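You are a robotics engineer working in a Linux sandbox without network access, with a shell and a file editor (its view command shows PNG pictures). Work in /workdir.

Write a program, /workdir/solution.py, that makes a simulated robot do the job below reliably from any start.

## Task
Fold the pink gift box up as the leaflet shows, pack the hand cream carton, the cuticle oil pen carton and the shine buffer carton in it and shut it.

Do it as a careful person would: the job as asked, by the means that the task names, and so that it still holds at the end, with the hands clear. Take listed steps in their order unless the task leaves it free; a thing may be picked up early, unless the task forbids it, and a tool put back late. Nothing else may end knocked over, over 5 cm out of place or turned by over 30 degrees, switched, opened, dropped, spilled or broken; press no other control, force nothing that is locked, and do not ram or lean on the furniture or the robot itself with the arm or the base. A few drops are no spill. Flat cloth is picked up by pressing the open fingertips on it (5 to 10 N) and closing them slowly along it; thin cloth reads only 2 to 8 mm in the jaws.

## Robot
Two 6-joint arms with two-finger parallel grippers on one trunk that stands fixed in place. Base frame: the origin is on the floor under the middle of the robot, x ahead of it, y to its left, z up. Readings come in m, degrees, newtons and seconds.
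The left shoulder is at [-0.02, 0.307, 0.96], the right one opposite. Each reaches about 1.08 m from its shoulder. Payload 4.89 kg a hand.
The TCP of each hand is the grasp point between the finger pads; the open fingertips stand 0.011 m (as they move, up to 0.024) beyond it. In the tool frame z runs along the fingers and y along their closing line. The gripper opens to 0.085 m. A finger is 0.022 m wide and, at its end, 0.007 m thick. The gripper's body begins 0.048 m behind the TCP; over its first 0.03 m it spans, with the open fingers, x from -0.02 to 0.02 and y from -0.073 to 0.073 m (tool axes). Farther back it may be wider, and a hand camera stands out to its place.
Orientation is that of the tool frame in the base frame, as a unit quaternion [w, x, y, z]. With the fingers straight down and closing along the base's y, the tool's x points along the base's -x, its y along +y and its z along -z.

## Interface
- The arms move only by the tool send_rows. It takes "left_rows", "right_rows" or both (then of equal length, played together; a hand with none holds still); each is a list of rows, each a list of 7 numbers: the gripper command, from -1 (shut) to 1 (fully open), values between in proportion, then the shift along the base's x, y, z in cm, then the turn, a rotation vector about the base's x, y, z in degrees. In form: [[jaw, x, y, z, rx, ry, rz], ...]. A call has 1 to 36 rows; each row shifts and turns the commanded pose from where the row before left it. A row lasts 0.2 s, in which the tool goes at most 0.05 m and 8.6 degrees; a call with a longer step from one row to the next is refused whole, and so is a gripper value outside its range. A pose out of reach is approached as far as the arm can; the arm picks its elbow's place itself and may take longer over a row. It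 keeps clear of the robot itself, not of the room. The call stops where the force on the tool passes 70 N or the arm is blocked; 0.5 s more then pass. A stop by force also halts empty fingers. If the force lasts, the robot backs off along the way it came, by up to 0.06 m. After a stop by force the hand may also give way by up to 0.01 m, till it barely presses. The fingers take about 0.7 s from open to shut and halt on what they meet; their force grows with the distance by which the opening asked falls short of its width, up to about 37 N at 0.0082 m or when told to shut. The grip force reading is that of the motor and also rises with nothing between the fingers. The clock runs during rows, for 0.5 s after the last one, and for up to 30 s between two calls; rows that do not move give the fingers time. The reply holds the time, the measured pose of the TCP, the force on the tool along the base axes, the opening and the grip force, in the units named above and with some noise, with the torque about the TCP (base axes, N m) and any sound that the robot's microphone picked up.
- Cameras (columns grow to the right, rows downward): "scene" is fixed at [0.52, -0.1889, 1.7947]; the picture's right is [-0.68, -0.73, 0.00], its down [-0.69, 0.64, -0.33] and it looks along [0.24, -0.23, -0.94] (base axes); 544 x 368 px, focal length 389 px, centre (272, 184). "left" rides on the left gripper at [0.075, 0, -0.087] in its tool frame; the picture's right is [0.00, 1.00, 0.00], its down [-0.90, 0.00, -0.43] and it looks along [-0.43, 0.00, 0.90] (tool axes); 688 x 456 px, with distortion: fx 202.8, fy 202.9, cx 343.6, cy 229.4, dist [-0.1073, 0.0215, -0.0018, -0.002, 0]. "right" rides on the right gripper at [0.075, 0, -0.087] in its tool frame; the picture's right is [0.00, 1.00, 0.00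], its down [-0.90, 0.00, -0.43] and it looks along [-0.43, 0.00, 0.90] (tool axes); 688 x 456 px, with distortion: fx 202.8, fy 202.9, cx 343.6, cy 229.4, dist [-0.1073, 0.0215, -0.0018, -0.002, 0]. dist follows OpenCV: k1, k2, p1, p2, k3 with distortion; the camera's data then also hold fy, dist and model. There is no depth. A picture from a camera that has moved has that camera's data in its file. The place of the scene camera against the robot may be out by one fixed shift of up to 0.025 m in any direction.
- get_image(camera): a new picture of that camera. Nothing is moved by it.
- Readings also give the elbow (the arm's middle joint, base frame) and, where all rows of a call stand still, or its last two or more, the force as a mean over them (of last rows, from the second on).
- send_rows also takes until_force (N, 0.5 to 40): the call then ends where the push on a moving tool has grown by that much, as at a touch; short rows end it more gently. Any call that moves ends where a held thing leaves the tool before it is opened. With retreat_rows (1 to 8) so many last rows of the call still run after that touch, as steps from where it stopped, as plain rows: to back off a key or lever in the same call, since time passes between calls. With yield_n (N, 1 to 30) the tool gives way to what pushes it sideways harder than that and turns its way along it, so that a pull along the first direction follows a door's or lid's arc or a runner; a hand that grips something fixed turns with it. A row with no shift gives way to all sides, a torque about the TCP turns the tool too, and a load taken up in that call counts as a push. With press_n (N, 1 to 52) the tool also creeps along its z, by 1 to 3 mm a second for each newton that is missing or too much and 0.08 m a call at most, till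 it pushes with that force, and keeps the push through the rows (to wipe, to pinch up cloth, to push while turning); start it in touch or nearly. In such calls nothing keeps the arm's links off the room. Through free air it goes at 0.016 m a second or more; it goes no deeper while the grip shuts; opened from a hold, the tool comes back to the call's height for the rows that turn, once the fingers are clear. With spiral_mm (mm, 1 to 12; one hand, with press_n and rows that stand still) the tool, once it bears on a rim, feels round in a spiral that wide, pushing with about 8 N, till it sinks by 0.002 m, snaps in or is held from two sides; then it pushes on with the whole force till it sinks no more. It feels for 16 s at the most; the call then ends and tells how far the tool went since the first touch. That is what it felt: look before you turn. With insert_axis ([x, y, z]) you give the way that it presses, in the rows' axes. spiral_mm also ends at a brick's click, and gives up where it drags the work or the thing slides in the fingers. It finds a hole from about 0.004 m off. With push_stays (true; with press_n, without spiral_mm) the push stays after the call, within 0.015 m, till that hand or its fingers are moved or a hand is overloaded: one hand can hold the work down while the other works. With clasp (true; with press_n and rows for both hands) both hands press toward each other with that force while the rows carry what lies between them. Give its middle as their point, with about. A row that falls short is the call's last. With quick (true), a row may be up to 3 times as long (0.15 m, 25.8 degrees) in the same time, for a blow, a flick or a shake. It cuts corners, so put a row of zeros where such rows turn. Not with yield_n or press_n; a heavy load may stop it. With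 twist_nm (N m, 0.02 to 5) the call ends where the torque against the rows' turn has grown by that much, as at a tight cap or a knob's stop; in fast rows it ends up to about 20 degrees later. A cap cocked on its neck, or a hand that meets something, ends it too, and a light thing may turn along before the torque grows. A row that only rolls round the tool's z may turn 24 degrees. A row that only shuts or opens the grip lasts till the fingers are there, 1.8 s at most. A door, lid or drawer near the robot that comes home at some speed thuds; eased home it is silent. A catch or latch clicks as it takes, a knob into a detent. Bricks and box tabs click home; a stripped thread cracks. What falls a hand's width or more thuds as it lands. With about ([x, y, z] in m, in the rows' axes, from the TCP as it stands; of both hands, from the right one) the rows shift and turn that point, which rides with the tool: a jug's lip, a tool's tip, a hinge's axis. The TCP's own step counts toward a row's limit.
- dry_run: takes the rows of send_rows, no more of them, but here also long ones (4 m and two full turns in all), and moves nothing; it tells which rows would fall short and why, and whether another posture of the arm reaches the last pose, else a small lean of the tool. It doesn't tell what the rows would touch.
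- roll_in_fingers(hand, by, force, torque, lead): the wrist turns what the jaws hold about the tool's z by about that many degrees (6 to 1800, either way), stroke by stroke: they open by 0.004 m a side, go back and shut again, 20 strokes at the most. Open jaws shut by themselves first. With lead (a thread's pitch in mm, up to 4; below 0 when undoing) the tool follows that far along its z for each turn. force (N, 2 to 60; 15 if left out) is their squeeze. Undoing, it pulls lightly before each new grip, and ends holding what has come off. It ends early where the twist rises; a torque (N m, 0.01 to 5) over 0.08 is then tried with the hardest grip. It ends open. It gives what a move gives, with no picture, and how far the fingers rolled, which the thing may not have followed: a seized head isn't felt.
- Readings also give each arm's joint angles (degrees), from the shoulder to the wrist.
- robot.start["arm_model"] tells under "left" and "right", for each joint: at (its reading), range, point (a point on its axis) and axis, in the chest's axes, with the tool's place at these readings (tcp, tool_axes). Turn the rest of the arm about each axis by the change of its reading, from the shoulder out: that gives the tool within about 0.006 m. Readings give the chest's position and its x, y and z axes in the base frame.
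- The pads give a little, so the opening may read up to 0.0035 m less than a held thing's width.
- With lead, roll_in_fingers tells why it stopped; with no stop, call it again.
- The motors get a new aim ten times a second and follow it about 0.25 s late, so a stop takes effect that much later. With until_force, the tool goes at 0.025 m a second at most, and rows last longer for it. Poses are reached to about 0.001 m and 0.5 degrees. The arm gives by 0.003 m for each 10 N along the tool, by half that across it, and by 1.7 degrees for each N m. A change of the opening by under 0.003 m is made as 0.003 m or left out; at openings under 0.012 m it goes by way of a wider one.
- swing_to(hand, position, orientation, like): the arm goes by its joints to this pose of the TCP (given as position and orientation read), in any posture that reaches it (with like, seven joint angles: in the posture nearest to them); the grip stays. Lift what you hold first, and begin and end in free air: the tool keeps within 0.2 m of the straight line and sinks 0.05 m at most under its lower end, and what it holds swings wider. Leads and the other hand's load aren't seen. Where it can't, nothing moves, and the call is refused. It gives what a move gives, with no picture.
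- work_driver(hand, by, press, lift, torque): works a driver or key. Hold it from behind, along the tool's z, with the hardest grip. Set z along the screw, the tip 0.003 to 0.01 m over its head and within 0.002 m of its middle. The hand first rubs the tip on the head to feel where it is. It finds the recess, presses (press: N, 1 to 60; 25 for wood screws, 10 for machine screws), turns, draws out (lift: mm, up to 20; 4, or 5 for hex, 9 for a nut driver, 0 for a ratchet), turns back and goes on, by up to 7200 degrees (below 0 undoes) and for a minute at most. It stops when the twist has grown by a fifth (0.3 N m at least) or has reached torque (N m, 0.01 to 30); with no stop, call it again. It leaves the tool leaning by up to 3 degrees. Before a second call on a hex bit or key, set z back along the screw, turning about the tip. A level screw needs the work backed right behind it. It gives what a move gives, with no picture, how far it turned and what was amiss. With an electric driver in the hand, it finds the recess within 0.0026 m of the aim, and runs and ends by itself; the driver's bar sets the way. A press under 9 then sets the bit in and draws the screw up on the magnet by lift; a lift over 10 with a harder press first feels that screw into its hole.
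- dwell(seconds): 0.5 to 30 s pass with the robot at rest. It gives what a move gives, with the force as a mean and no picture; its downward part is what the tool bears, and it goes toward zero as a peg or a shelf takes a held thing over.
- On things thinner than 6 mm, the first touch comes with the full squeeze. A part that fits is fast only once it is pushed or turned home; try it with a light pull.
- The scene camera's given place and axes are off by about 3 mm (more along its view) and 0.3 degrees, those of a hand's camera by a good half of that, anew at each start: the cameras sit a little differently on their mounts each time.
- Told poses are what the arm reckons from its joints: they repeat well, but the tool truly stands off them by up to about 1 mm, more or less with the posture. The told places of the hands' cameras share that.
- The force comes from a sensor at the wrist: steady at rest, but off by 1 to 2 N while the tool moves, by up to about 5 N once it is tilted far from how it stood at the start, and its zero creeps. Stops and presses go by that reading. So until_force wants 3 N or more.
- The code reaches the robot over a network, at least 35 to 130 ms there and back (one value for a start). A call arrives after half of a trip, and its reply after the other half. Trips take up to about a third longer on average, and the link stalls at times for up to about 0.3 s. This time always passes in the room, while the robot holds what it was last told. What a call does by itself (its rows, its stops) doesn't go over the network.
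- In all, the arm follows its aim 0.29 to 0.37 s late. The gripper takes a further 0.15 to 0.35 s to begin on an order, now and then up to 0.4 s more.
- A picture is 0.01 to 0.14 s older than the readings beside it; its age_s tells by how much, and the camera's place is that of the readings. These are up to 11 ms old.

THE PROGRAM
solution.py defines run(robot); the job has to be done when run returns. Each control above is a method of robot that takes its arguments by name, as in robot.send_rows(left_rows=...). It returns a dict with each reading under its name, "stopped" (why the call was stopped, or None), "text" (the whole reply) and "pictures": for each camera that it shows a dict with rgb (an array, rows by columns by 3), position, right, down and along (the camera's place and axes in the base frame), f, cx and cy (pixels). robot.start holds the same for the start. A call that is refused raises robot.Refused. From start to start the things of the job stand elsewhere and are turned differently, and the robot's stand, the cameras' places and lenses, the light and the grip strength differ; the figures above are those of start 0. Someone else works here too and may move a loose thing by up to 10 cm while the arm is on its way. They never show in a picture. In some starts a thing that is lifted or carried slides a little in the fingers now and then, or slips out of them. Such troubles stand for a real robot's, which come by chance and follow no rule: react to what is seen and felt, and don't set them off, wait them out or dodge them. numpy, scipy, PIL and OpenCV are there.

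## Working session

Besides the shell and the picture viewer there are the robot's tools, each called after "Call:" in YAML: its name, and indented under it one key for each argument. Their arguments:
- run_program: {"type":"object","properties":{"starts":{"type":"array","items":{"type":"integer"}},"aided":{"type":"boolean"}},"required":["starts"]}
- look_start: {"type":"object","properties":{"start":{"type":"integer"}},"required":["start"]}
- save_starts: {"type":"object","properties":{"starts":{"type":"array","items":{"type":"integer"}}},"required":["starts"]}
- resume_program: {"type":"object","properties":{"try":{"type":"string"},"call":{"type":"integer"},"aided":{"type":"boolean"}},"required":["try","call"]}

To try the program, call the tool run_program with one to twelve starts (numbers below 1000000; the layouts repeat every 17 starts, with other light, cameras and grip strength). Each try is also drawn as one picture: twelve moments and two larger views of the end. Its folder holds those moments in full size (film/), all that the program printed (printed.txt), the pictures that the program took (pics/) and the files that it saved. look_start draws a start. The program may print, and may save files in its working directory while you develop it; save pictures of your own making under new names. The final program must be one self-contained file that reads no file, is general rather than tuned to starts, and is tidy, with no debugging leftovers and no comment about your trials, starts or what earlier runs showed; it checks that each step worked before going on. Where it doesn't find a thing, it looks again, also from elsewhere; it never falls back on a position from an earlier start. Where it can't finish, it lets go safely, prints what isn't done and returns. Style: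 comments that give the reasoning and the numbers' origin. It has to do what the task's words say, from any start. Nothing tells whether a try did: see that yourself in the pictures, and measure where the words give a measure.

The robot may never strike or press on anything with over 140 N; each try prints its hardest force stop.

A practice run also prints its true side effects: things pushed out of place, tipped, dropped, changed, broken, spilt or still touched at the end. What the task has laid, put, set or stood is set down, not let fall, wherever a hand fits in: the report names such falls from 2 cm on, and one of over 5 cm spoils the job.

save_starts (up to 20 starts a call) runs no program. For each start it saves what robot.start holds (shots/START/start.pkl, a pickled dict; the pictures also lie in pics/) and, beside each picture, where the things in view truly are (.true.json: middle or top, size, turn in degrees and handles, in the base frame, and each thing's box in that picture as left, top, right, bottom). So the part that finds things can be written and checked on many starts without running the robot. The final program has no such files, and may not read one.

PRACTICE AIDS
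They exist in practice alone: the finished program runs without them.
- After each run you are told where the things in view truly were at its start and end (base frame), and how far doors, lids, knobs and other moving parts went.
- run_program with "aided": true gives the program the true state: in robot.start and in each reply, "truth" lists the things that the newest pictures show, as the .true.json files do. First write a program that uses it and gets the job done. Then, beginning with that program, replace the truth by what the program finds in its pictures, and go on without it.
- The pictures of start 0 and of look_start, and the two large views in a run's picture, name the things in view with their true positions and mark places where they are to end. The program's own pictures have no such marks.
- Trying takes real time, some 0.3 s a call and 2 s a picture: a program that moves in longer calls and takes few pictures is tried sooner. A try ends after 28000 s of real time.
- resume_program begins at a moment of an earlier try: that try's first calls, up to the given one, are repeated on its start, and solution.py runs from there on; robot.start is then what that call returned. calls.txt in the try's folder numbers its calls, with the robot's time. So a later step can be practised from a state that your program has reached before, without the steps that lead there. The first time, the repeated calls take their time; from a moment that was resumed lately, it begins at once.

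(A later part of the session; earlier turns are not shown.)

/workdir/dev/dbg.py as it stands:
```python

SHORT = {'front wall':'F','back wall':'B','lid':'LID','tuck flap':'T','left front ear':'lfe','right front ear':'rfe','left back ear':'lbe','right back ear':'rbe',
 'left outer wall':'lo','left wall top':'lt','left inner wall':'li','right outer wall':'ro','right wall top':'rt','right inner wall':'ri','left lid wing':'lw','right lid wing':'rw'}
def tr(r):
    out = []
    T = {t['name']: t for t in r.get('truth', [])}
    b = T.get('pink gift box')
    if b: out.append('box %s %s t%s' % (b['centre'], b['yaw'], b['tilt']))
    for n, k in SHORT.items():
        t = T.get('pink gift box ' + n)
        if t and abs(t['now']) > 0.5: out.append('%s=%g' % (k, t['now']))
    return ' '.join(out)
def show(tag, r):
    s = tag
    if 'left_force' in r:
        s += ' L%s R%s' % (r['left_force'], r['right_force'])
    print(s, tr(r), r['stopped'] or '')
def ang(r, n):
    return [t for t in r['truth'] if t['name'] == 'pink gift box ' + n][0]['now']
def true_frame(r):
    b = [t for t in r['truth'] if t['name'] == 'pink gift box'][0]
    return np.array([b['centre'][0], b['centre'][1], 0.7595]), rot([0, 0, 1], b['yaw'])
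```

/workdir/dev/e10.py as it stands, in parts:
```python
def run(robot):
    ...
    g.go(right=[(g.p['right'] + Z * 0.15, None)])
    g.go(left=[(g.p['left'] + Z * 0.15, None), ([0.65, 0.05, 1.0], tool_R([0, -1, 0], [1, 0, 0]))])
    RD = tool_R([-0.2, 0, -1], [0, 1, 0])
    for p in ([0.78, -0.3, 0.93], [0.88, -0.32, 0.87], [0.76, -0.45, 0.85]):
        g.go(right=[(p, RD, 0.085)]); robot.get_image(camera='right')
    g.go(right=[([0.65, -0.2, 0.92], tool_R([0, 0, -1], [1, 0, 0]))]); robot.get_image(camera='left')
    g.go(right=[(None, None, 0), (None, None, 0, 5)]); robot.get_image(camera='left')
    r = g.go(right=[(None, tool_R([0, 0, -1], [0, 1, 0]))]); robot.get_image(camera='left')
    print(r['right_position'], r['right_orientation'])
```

```bash
cd /workdir
cat > dev/cam.py <<'EOF'
import json, cv2, numpy as np
def load(f):
    p = json.load(open(f[:-4] + '.json')); p['rgb'] = cv2.imread(f)[:, :, ::-1].copy()
    for k in ('position', 'right', 'down', 'along', 'dist'):
        if k in p: p[k] = np.array(p[k], float)
    return p
def project(pic, P):
    d = np.asarray(P) - pic['position']
    z = d @ pic['along']; x = d @ pic['right'] / z; y = d @ pic['down'] / z
    if 'dist' in pic:
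        k1, k2, p1, p2, k3 = pic['dist']; r2 = x * x + y * y; s = 1 + r2 * (k1 + r2 * (k2 + r2 * k3))
        x, y = x * s + 2 * p1 * x * y + p2 * (r2 + 2 * x * x), y * s + p1 * (r2 + 2 * y * y) + 2 * p2 * x * y
    return np.stack([pic['cx'] + pic['f'] * x, pic['cy'] + pic.get('fy', pic['f']) * y], -1)
def rectify(pic, o, A, B, a0, a1, b0, b1, ppm):
    a, b = np.meshgrid(np.arange(a0, a1, 1 / ppm), np.arange(b1, b0, -1 / ppm))
    px = project(pic, o + (a[..., None] * A + b[..., None] * B) / 1000).astype(np.float32)
    return cv2.remap(pic['rgb'], px[..., 0] - 0.5, px[..., 1] - 0.5, cv2.INTER_CUBIC)
def grid(im, a0, a1, b0, b1, ppm, st=10):
    im = im[:, :, ::-1].copy(); o = im.copy()
    for a in range(int(np.ceil(a0 / st)) * st, int(a1), st):
        x = int(round((a - a0) * ppm)); cv2.line(o, (x, 0), (x, im.shape[0]), (255, 0, 0) if a % 50 else (0, 0, 0), 1)
        if a % (2*st) == 0: cv2.putText(im, str(a), (x + 1, 12), 0, 0.4, (0, 255, 255), 1); cv2.putText(o, str(a), (x + 1, 12), 0, 0.4, (0, 255, 255), 1)
    for b in range(int(np.ceil(b0 / st)) * st, int(b1), st):
        y = int(round((b1 - b) * ppm)); cv2.line(o, (0, y), (im.shape[1], y), (255, 0, 0) if b % 50 else (0, 0, 0), 1)
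        if b % (2*st) == 0: cv2.putText(im, str(b), (1, y - 1), 0, 0.4, (0, 255, 255), 1); cv2.putText(o, str(b), (1, y - 1), 0, 0.4, (0, 255, 255), 1)
    return cv2.addWeighted(im, 0.75, o, 0.25, 0)
EOF
python3 - <<'EOF'
import sys; sys.path.insert(0,'dev')
from cam import *
import glob
a=np.radians(-95.4); U=np.array([np.cos(a),np.sin(a),0]); V=np.array([-np.sin(a),np.cos(a),0])
o=np.array([0.737,-0.3,0.761])
p=load('runs/011_start2/pics/094_right.png')
A=grid(rectify(p,o,U,V,-230,230,-60,280,3),-230,230,-60,280,3)
cv2.imwrite('/tmp/a.png',A)
EOF
```

```text
(no output)
```

View /tmp/a.png

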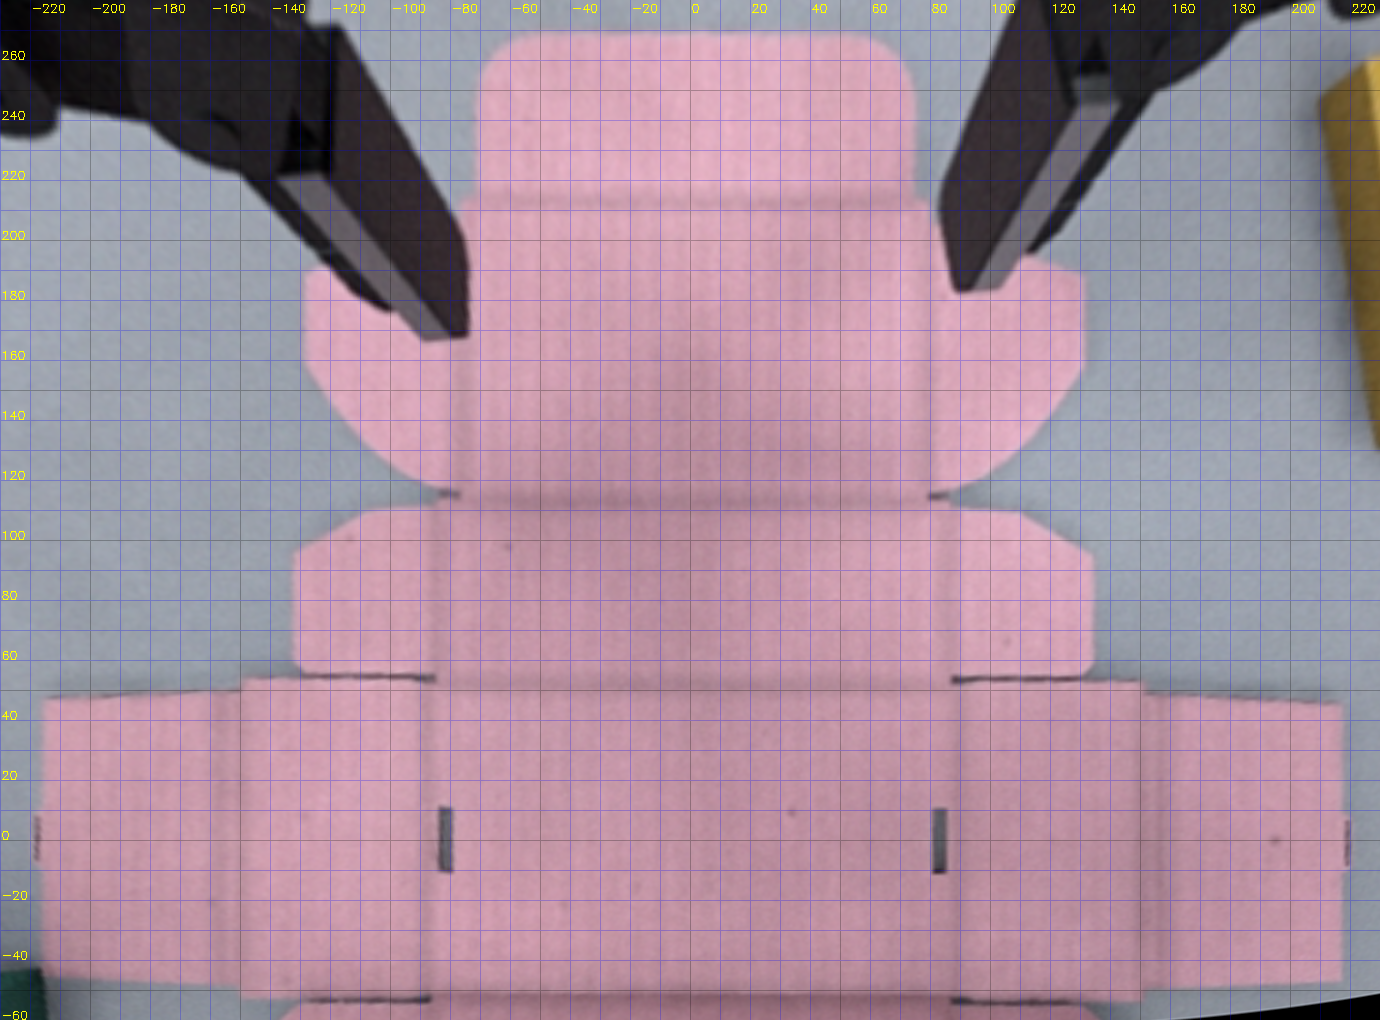

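```bash
cd /workdir; python3 - <<'EOF'
import sys; sys.path.insert(0,'dev')
from cam import *
o=np.array([0.6503,-0.2015,0.9179]); X=np.array([1.,0,0]); Z=np.array([0,0,1.])
ims=[]
for n in ('099','101','103'):
    p=load('runs/011_start2/pics/%s_left.png'%n); p['rgb']=(255*(p['rgb']/255.)**0.6).astype(np.uint8)
    ims.append(grid(rectify(p,o,X,Z,-110,90,-30,180,2.5),-110,90,-30,180,2.5))
cv2.imwrite('/tmp/a.png',np.hstack(ims))
EOF
```

```text
(no output)
```

View /tmp/a.png

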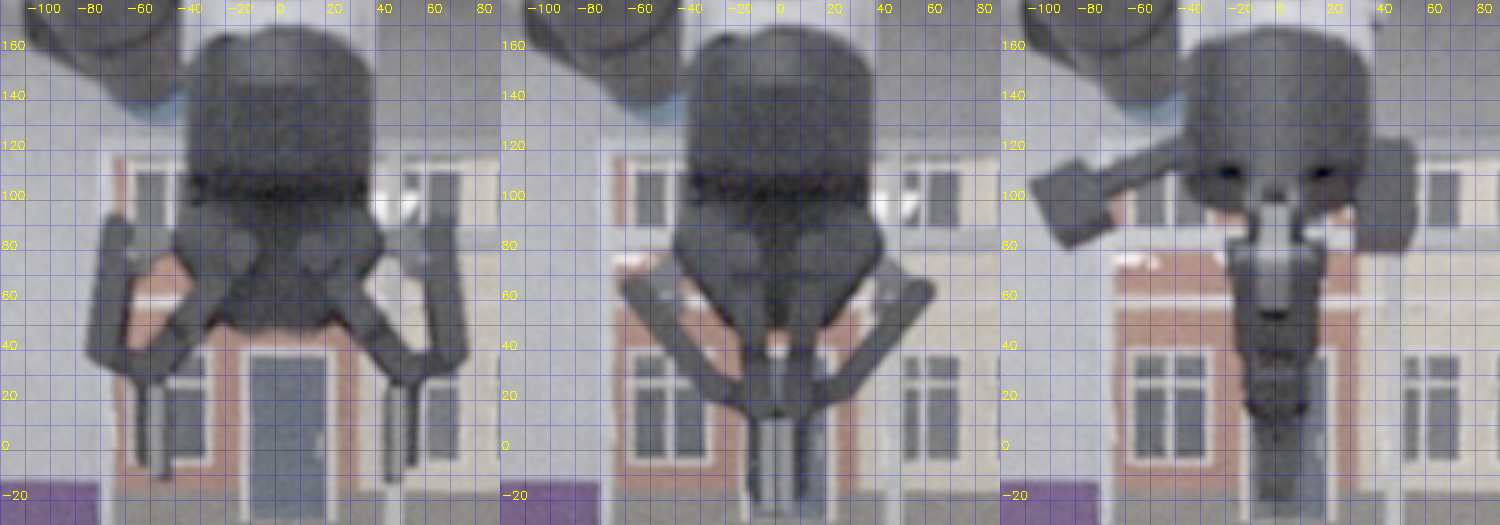

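```bash
cd /workdir
cat > dev/core.py <<'EOF'
import math

import cv2
import numpy as np
from scipy.optimize import least_squares
from scipy.spatial.transform import Rotation

# ---------------------------------------------------------------------------
# Geometry. All lengths are in mm and all angles in degrees.
# ---------------------------------------------------------------------------

U, V, Z = np.eye(3)


def vec(*a):
    return np.array(a, float)


def unit(v):
    return np.asarray(v, float) / np.linalg.norm(v)


def sin(deg):
    return np.sin(np.radians(deg))


def cos(deg):
    return np.cos(np.radians(deg))


def wrap(deg):
    return (deg + 180) % 360 - 180


def rot(axis, deg):
    return Rotation.from_rotvec(unit(axis) * math.radians(deg)).as_matrix()


def steps(a, b, size):
    """Evenly spaced values after a up to b, at most size apart."""
    return np.linspace(a, b, max(1, math.ceil(abs(b - a) / size)) + 1)[1:]


def aim(along, camera):
    """Tool axes with the fingers pointing along `along` and the camera on the side `camera`."""
    z = unit(along)
    x = unit(camera - z * (z @ camera))
    return np.column_stack([x, np.cross(z, x), z])


def tip_depth(gap):
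    """How far the fingertips stand beyond the TCP: they ride on a 57 mm link, 24.1 shut, 11 open."""
    return 24.1 + math.sqrt(57.15 ** 2 - (gap / 2 - 5.9) ** 2) - 56.85


class Pose:
    """A pose of a hand: the point midway between its fingertips, its axes and its opening."""

    def __init__(self, tip, axes, gap=0.0):
        self.tip, self.axes, self.gap = np.asarray(tip, float), axes, gap

    @property
    def tcp(self):
        return self.tip - self.axes[:, 2] * tip_depth(self.gap)

    def __add__(self, shift):
        return Pose(self.tip + shift, self.axes, self.gap)

    def opened(self, gap):
        """The same place of the wrist with another opening."""
        return Pose(self.tcp + self.axes[:, 2] * tip_depth(gap), self.axes, gap)

    def back(self, by):
        return self + -by * self.axes[:, 2]


def reach(axes, direction, gap=0.0):
    """The corner (or middle of the edge) of the fingertips that leads in `direction`, from their middle."""
    d = direction @ axes
    lead = np.clip(d / 0.03, -1, 1)
    return axes[:, 0] * lead[0] * PAD_WIDTH / 2 + axes[:, 1] * lead[1] * (gap / 2 + PAD_THICK)


def touching(point, axes, direction):
    """The shut hand whose fingertips just touch `point` when they come in `direction`."""
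    return Pose(point - reach(axes, direction), axes)


PAD_WIDTH, PAD_THICK = 22.0, 7.2


class Frame:
    """The box's frame: origin mid floor, u to the right of its front wall, v toward the lid, z up."""

    def __init__(self, x, y, z, yaw):
        self.origin, self.yaw, self.axes = vec(x, y, z), yaw, rot(Z, yaw)

    def point(self, p):
        return self.origin + p @ self.axes.T

    def local(self, p):
        return (p - self.origin) @ self.axes

    def pose(self, pose):
        return Pose(self.point(pose.tip), self.axes @ pose.axes, pose.gap)


# The blank, measured on close pictures of it. Creases lie in the middle of the 3 mm card.
CARD = 3.0
FLOOR_U, FLOOR_V = 88.0, 51.5
HEIGHT = 61.0
EAR_U, WING_U, TOP_U, INNER_U, END_U = 85.0, 76.5, 149.0, 156.0, 215.0
LID_V, TUCK_V, END_V = 112.5, 212.0, 267.0


def blank_panels():
    """name: (parent, a point of its crease, the crease's axis, outline on the flat blank)."""
    def both(half):
        return half + [(-u, v) for u, v in reversed(half)]

    panels = {
        "floor": (None, None, None, both([(FLOOR_U, -FLOOR_V), (FLOOR_U, FLOOR_V)])),
        "front": ("floor", -FLOOR_V * V, -U, both([(0, -101.5), (7, -104), (10, -111.5), (EAR_U, -111.5),
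                                                   (EAR_U, -FLOOR_V)])),
        "back": ("floor", FLOOR_V * V, U, both([(EAR_U, FLOOR_V), (EAR_U, LID_V)])),
        "lid": ("back", LID_V * V, U, both([(WING_U, LID_V), (WING_U, TUCK_V)])),
        "tuck": ("lid", TUCK_V * V, U, both([(72.5, TUCK_V), (72.5, 247), (70, 257), (63, 264.5), (53, END_V)])),
    }
    ear = [(EAR_U, 54.5), (129, 54.5), (132, 58), (132, 95), (109, 108.5), (EAR_U, 110)]
    for side, name in ((1, "right"), (-1, "left")):
        def add(part, parent, crease, outline):
            panels[f"{name} {part}"] = (parent, side * crease * U, -side * V, [(side * u, v) for u, v in outline])
        add("front ear", "front", EAR_U, [(u, -v) for u, v in ear])
        add("back ear", "back", EAR_U, ear)
        add("outer", "floor", FLOOR_U, [(FLOOR_U, -52.5), (TOP_U, -52.5), (TOP_U, 52.5), (FLOOR_U, 52.5)])
        add("top", f"{name} outer", TOP_U, [(TOP_U, -49.5), (INNER_U, -49.5), (INNER_U, 49.5), (TOP_U, 49.5)])
        add("inner", f"{name} top", INNER_U, [(INNER_U, -49), (END_U, -46.5), (END_U, 46.5), (INNER_U, 49)])
        add("wing", "lid", WING_U, [(WING_U, 115), (88, 117), (100, 123), (115, 136), (129, 157), (129, 186),
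                                    (WING_U, 208)])
    return panels


PANELS = blank_panels()


def placed(angles):
    """For each panel (R, t) that takes its points from the flat blank to their place at these crease angles."""
    out = {}
    for name, (parent, point, axis, _) in PANELS.items():
        if parent is None:
            out[name] = (np.eye(3), np.zeros(3))
            continue
        (R, t), turn = out[parent], rot(axis, angles.get(name, 0.0))
        out[name] = (R @ turn, t + R @ (point - turn @ point))
    return out


def on_panel(name, u, v, angles, out=0.0):
    """Where the blank's point (u, v) gets to, `out` mm from the middle of the card toward its outer face."""
    R, t = placed(angles)[name]
    return R @ vec(u, v, -out) + t


def inward(name, angles):
    """The direction in which a panel moves as it is folded further."""
    return placed(angles)[name][0][:, 2]

EOF
cat > dev/check.py <<'EOF'
import pickle, sys
exec(open('/workdir/dev/core.py').read())
def seg_box(a, b, hx, ht):
    a, b = vec(0, *a), vec(0, *b); z = unit(b - a); x = vec(1, 0, 0)
    return ((a + b) / 2, np.column_stack([x, np.cross(z, x), z]), vec(hx, ht, np.linalg.norm(b - a) / 2 + ht * 0.6))
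def abox(x0, x1, y0, y1, z0, z1):
    return (vec(x0 + x1, y0 + y1, z0 + z1) / 2, np.eye(3), abs(vec(x1 - x0, y1 - y0, z1 - z0)) / 2)
def hand_boxes(gap):
    h, t = gap / 2, tip_depth(gap); B = {}
    drv = np.array([np.interp(gap, [0, 42, 85], [56, 65, 66]), np.interp(gap, [0, 42, 85], [-64, -76, -89])])
    for s in (1, -1):
        B['pad%d' % s] = abox(-11, 11, s * h, s * (h + 7.2), t - 37.5, t)
        B['foll%d' % s] = abox(-8, 8, s * (h + 7), s * (h + 12), t - 40, t - 6)
        B['knuck%d' % s] = seg_box((s * (h + 8), t - 44), (s * (h + 26), t - 49), 13.5, 6)
        B['coup%d' % s] = seg_box((s * (h + 26), t - 49), (s * drv[0], drv[1]), 13.5, 6)
        B['link%d' % s] = seg_box((s * (h + 8), t - 46), (s * 13, -82), 19.5, 5.5)
        B['drv%d' % s] = seg_box((s * 30, -85), (s * drv[0], drv[1]), 12, 7)
    B['palm'] = abox(-15, 15, -22, 22, -95, -48); B['palm2'] = abox(-20, 20, -42, 42, -95, -70)
    B['cam'] = abox(64, 98, -20, 20, -117, -80); B['arm'] = abox(37, 66, -8, 8, -127, -103); B['block'] = abox(-56, -32, -20, 20, -125, -80)
    for k in range(2):
        Rk = rot(Z, 45 * k); B['base%d' % k] = (vec(0, 0, -131), Rk, vec(37.5, 17, 39)); B['base%d' % (k + 2)] = (vec(0, 0, -131), Rk, vec(17, 37.5, 39))
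        B['wrist%d' % k] = (vec(0, 0, -235), Rk, vec(42, 19, 65)); B['wrist%d' % (k + 2)] = (vec(0, 0, -235), Rk, vec(19, 42, 65))
    return B
def sdf(pose, P, skip=()):
    q = (P - pose.tcp) @ pose.axes; best = (1e9, None, None)
    for n, (c, R, h) in hand_boxes(pose.gap).items():
        if n.rstrip('-0123') in skip: continue
        d = abs((q - c) @ R) - h; d = np.linalg.norm(np.maximum(d, 0), axis=1) + np.minimum(d.max(1), 0)
        i = d.argmin()
        if d[i] < best[0]: best = (d[i], n, i)
    return best
def hand_points(pose):
    g = np.array(np.meshgrid(*[np.linspace(-1, 1, 4)] * 3)).reshape(3, -1).T; N = []; P = []
    for n, (c, R, h) in hand_boxes(pose.gap).items(): P.append(c + (g * h) @ R.T); N += [n] * len(g)
    return pose.tcp + np.vstack(P) @ pose.axes.T, N
_S = {}
for n, (_, _, _, o) in PANELS.items():
    o = np.array(o, float); pts = []
    for a, b in zip(o, np.roll(o, -1, 0)): pts += list(np.linspace(a, b, int(np.linalg.norm(b - a) / 2) + 2))
    for u in np.arange(o[:, 0].min(), o[:, 0].max(), 4):
        for v in np.arange(o[:, 1].min(), o[:, 1].max(), 4):
            if cv2.pointPolygonTest(o.astype(np.float32), (float(u), float(v)), False) > 0: pts.append((u, v))
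    _S[n] = np.c_[np.array(pts), np.zeros(len(pts))]
def box_points(angles, only=None, but=()):
    T = placed(angles); P = []; N = []
    for n, s in _S.items():
        if n in but or (only and n not in only): continue
        P.append(s @ T[n][0].T + T[n][1]); N += [n] * len(s)
    return np.vstack(P), N
def clear(pose, angles, skip=(), but=(), only=None):
    P, N = box_points(angles, only, but); d, part, i = sdf(pose, P, skip)
    return round(d - 1.5, 1), part, N[i]
def low(pose):
    P, N = hand_points(pose); m = np.array([not n.startswith(('pad', 'foll')) for n in N]); i = np.where(m)[0][P[m, 2].argmin()]
    return round(P[i, 2] + 1.5, 1), N[i]
def hands(a, b):
    P, N = hand_points(b); d, part, i = sdf(a, P); return round(d, 1), part, N[i]
def report(tag, seq, skip=('pad',), other=None):
    """seq: list of (pose, angles)"""
    w = min(((clear(p, a, skip), i) for i, (p, a) in enumerate(seq)), key=lambda x: x[0][0])
    w2 = min(((clear(p, a), i) for i, (p, a) in enumerate(seq)), key=lambda x: x[0][0])
    s = '%s: body %s@%d all %s@%d low %s' % (tag, w[0], w[1], w2[0], w2[1], min(low(p) for p, a in seq))
    if other is not None: s += ' hands %s' % (min(hands(p, other) for p, a in seq),)
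    print(s.replace('np.float64', '').replace("'", ''))
MODEL = pickle.load(open('/workdir/shots/10/start.pkl', 'rb'))['arm_model']
def fk(h, q):
    m = MODEL[h]; p = np.array(m['tcp']); R = np.array(m['tool_axes']).T
    for j in (6, 5, 4, 3, 1, 0):
        r = rot(m['axis'][j], q[j] - m['at'][j]); c = np.array(m['point'][j]); p = c + r @ (p - c); R = r @ R
    return (p + [0, 0, 0.96]) * 1000, R
def ik(h, pose, q0=None):
    m = MODEL[h]; q0 = np.array(m['at'] if q0 is None else q0, float); J = [0, 1, 3, 4, 5, 6]
    def f(x):
        q = q0.copy(); q[J] = x; p, R = fk(h, q)
        return np.r_[p - pose.tcp, 200 * Rotation.from_matrix(R @ pose.axes.T).as_rotvec()]
    lo, hi = np.array(m['range'])[J].T
    r = least_squares(f, np.clip(q0[J], lo + 1e-3, hi - 1e-3), bounds=(lo, hi)); q = q0.copy(); q[J] = r.x
    return q, np.linalg.norm(r.fun)
def reachable(h, poses, F=Frame(734, -230, 759.5, -90)):
    q = None; out = []
    for p in poses:
        q, e = ik(h, F.pose(p), q); out.append((e, q))
    Q = np.array([o[1] for o in out])
    print('   ik', h, 'err %.1f' % max(o[0] for o in out), 'min', Q.min(0).round()[[0, 1, 3, 4, 5, 6]], 'max', Q.max(0).round()[[0, 1, 3, 4, 5, 6]])
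EOF
cat > /tmp/t1.py <<'EOF'
exec(open('/workdir/dev/check.py').read())
def lean(deg, az): return -vec(sin(deg)*cos(az), sin(deg)*sin(az), cos(deg))
# pin for the back wall
for tip,l,az,cam in [((-70,-30),55,205,Z),((-70,-30),55,200,-V),((-72,-32),60,205,Z),((-72,-32),50,215,-V)]:
    A=aim(lean(l,az),cam); pin=touching(vec(*tip,1.5),A,-Z)
    report('pin %s %s %s'%(tip,l,az),[(pin,{'back':a}) for a in (0,90,120,130,137)]); print(clear(pin,{'back':137},but=('floor',))); reachable('left',[pin])
# friction lift at the tuck flap's side
for l in (0,):
    A=aim(-Z,U); seq=[]
    for a in range(0,31,5):
        an={'back':a,'lid':min(a,8)}; seq.append((Pose(on_panel('tuck',72.5+11,228,an,1.5),A),an))
    report('lift',seq); reachable('right',[p for p,a in seq])
for l in (50,55,60):
    seq=[]
    for a in range(10,141,10):
        an={'back':a,'lid':8}; n=inward('lid',an)
        A=rot(U,min(a,137)*0.6)@aim(lean(l,0),Z)
        seq.append((touching(on_panel('tuck',62,228,an,1.5),A,n),an))
    report('sweep %d'%l,seq,other=pin); reachable('right',[p for p,a in seq])
EOF
python3 /tmp/t1.py
```

```text
pin (-70, -30) 55 205: body ((1.4), coup-1, left wing)@4 all ((0.1), pad1, floor)@0 low ((20.3), link1)
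(np.float64(1.4), 'coup-1', 'left wing')
   ik left err 0.0 min [ 24.  60.  84. 192.  57. 153.] max [ 24.  60.  84. 192.  57. 153.]
pin (-70, -30) 55 200: body ((-9.3), palm2, left wing)@4 all ((-9.3), palm2, left wing)@4 low ((7.9), coup1)
(np.float64(-9.3), 'palm2', 'left wing')
   ik left err 0.0 min [ 22.  61.  82. 187.  52.  46.] max [ 22.  61.  82. 187.  52.  46.]
pin (-72, -32) 60 205: body ((5.6), foll-1, floor)@0 all ((0.0), pad-1, floor)@0 low ((16.1), block)
(np.float64(6.8), 'pad-1', 'left outer')
   ik left err 0.0 min [ 23.  63.  85. 200.  54. 156.] max [ 23.  63.  85. 200.  54. 156.]
pin (-72, -32) 50 215: body ((-7.1), coup-1, left wing)@4 all ((-7.1), coup-1, left wing)@4 low ((13.9), knuck1)
(np.float64(-7.1), 'coup-1', 'left wing')
   ik left err 0.0 min [ 26.  58.  86. 190.  68.  46.] max [ 26.  58.  86. 190.  68.  46.]
lift: body ((1.5), foll-1, tuck)@2 all ((-1.5), pad1, tuck)@0 low ((37.3), knuck1)
   ik right err 0.0 min [ -2.  62.  22.  94.  90. -92.] max [ -2.  74.  33.  97.  90. -92.]
sweep 50: body ((-3.7), foll-1, tuck)@0 all ((-5.1), pad-1, tuck)@0 low ((49.5), link-1) hands ((139.1), pad-1, coup-1)
   ik right err 0.0 min [-29.  36.  34.  95.  12.  60.] max [-14.  72. 123. 243.  41.  71.]
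sweep 55: body ((-3.7), foll-1, tuck)@0 all ((-5.1), pad-1, tuck)@0 low ((45.0), link-1) hands ((139.1), pad-1, coup-1)
   ik right err 0.0 min [-30.  37.  31.  90.   7.  50.] max [-15.  74. 123. 226.  36.  64.]
sweep 60: body ((-3.8), foll-1, tuck)@12 all ((-4.6), pad-1, tuck)@0 low ((39.1), block) hands ((139.1), pad-1, coup-1)
   ik right err 0.0 min [-30.  36.  28.  84.   4.   8.] max [-16.  76. 128. 176.  32.  60.]
```

```bash
cd /workdir; ls dev runs; cat dev/core.py
```

```text
dev:
base.py
cam.py
check.py
core.py
dbg.py
e1.py
e10.py
e11.py
e2.py
e3.py
e4.py
e5.py
e6.py
e7.py
e8.py
e9.py
mont.py

runs:
002_start2
003_start2
004_start2
005_start2
006_start2
007_start2
008_start2
009_start2
010_start2
011_start2
012_start2
import math

import cv2
import numpy as np
from scipy.optimize import least_squares
from scipy.spatial.transform import Rotation

# ---------------------------------------------------------------------------
# Geometry. All lengths are in mm and all angles in degrees.
# ---------------------------------------------------------------------------

U, V, Z = np.eye(3)


def vec(*a):
    return np.array(a, float)


def unit(v):
    return np.asarray(v, float) / np.linalg.norm(v)


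def sin(deg):
    return np.sin(np.radians(deg))


def cos(deg):
    return np.cos(np.radians(deg))


def wrap(deg):
    return (deg + 180) % 360 - 180


def rot(axis, deg):
    return Rotation.from_rotvec(unit(axis) * math.radians(deg)).as_matrix()


def steps(a, b, size):
    """Evenly spaced values after a up to b, at most size apart."""
    return np.linspace(a, b, max(1, math.ceil(abs(b - a) / size)) + 1)[1:]


def aim(along, camera):
    """Tool axes with the fingers pointing along `along` and the camera on the side `camera`."""
    z = unit(along)
    x = unit(camera - z * (z @ camera))
    return np.column_stack([x, np.cross(z, x), z])


def tip_depth(gap):
    """How far the fingertips stand beyond the TCP: they ride on a 57 mm link, 24.1 shut, 11 open."""
    return 24.1 + math.sqrt(57.15 ** 2 - (gap / 2 - 5.9) ** 2) - 56.85


class Pose:
    """A pose of a hand: the point midway between its fingertips, its axes and its opening."""

    def __init__(self, tip, axes, gap=0.0):
        self.tip, self.axes, self.gap = np.asarray(tip, float), axes, gap

    @property
    def tcp(self):
        return self.tip - self.axes[:, 2] * tip_depth(self.gap)

    def __add__(self, shift):
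        return Pose(self.tip + shift, self.axes, self.gap)

    def opened(self, gap):
        """The same place of the wrist with another opening."""
        return Pose(self.tcp + self.axes[:, 2] * tip_depth(gap), self.axes, gap)

    def back(self, by):
        return self + -by * self.axes[:, 2]


def reach(axes, direction, gap=0.0):
    """The corner (or middle of the edge) of the fingertips that leads in `direction`, from their middle."""
    d = direction @ axes
    lead = np.clip(d / 0.03, -1, 1)
    return axes[:, 0] * lead[0] * PAD_WIDTH / 2 + axes[:, 1] * lead[1] * (gap / 2 + PAD_THICK)


def touching(point, axes, direction):
    """The shut hand whose fingertips just touch `point` when they come in `direction`."""
    return Pose(point - reach(axes, direction), axes)


PAD_WIDTH, PAD_THICK = 22.0, 7.2


class Frame:
    """The box's frame: origin mid floor, u to the right of its front wall, v toward the lid, z up."""

    def __init__(self, x, y, z, yaw):
        self.origin, self.yaw, self.axes = vec(x, y, z), yaw, rot(Z, yaw)

    def point(self, p):
        return self.origin + p @ self.axes.T

    def local(self, p):
        return (p - self.origin) @ self.axes

    def pose(self, pose):
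        return Pose(self.point(pose.tip), self.axes @ pose.axes, pose.gap)


# The blank, measured on close pictures of it. Creases lie in the middle of the 3 mm card.
CARD = 3.0
FLOOR_U, FLOOR_V = 88.0, 51.5
HEIGHT = 61.0
EAR_U, WING_U, TOP_U, INNER_U, END_U = 85.0, 76.5, 149.0, 156.0, 215.0
LID_V, TUCK_V, END_V = 112.5, 212.0, 267.0


def blank_panels():
    """name: (parent, a point of its crease, the crease's axis, outline on the flat blank)."""
    def both(half):
        return half + [(-u, v) for u, v in reversed(half)]

    panels = {
        "floor": (None, None, None, both([(FLOOR_U, -FLOOR_V), (FLOOR_U, FLOOR_V)])),
        "front": ("floor", -FLOOR_V * V, -U, both([(0, -101.5), (7, -104), (10, -111.5), (EAR_U, -111.5),
                                                   (EAR_U, -FLOOR_V)])),
        "back": ("floor", FLOOR_V * V, U, both([(EAR_U, FLOOR_V), (EAR_U, LID_V)])),
        "lid": ("back", LID_V * V, U, both([(WING_U, LID_V), (WING_U, TUCK_V)])),
        "tuck": ("lid", TUCK_V * V, U, both([(72.5, TUCK_V), (72.5, 247), (70, 257), (63, 264.5), (53, END_V)])),
    }
    ear = [(EAR_U, 54.5), (129, 54.5), (132, 58), (132, 95), (109, 108.5), (EAR_U, 110)]
    for side, name in ((1, "right"), (-1, "left")):
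        def add(part, parent, crease, outline):
            panels[f"{name} {part}"] = (parent, side * crease * U, -side * V, [(side * u, v) for u, v in outline])
        add("front ear", "front", EAR_U, [(u, -v) for u, v in ear])
        add("back ear", "back", EAR_U, ear)
        add("outer", "floor", FLOOR_U, [(FLOOR_U, -52.5), (TOP_U, -52.5), (TOP_U, 52.5), (FLOOR_U, 52.5)])
        add("top", f"{name} outer", TOP_U, [(TOP_U, -49.5), (INNER_U, -49.5), (INNER_U, 49.5), (TOP_U, 49.5)])
        add("inner", f"{name} top", INNER_U, [(INNER_U, -49), (END_U, -46.5), (END_U, 46.5), (INNER_U, 49)])
        add("wing", "lid", WING_U, [(WING_U, 115), (88, 117), (100, 123), (115, 136), (129, 157), (129, 186),
                                    (WING_U, 208)])
    return panels


PANELS = blank_panels()


def placed(angles):
    """For each panel (R, t) that takes its points from the flat blank to their place at these crease angles."""
    out = {}
    for name, (parent, point, axis, _) in PANELS.items():
        if parent is None:
            out[name] = (np.eye(3), np.zeros(3))
            continue
        (R, t), turn = out[parent], rot(axis, angles.get(name, 0.0))
        out[name] = (R @ turn, t + R @ (point - turn @ point))
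    return out


def on_panel(name, u, v, angles, out=0.0):
    """Where the blank's point (u, v) gets to, `out` mm from the middle of the card toward its outer face."""
    R, t = placed(angles)[name]
    return R @ vec(u, v, -out) + t


def inward(name, angles):
    """The direction in which a panel moves as it is folded further."""
    return placed(angles)[name][0][:, 2]
```

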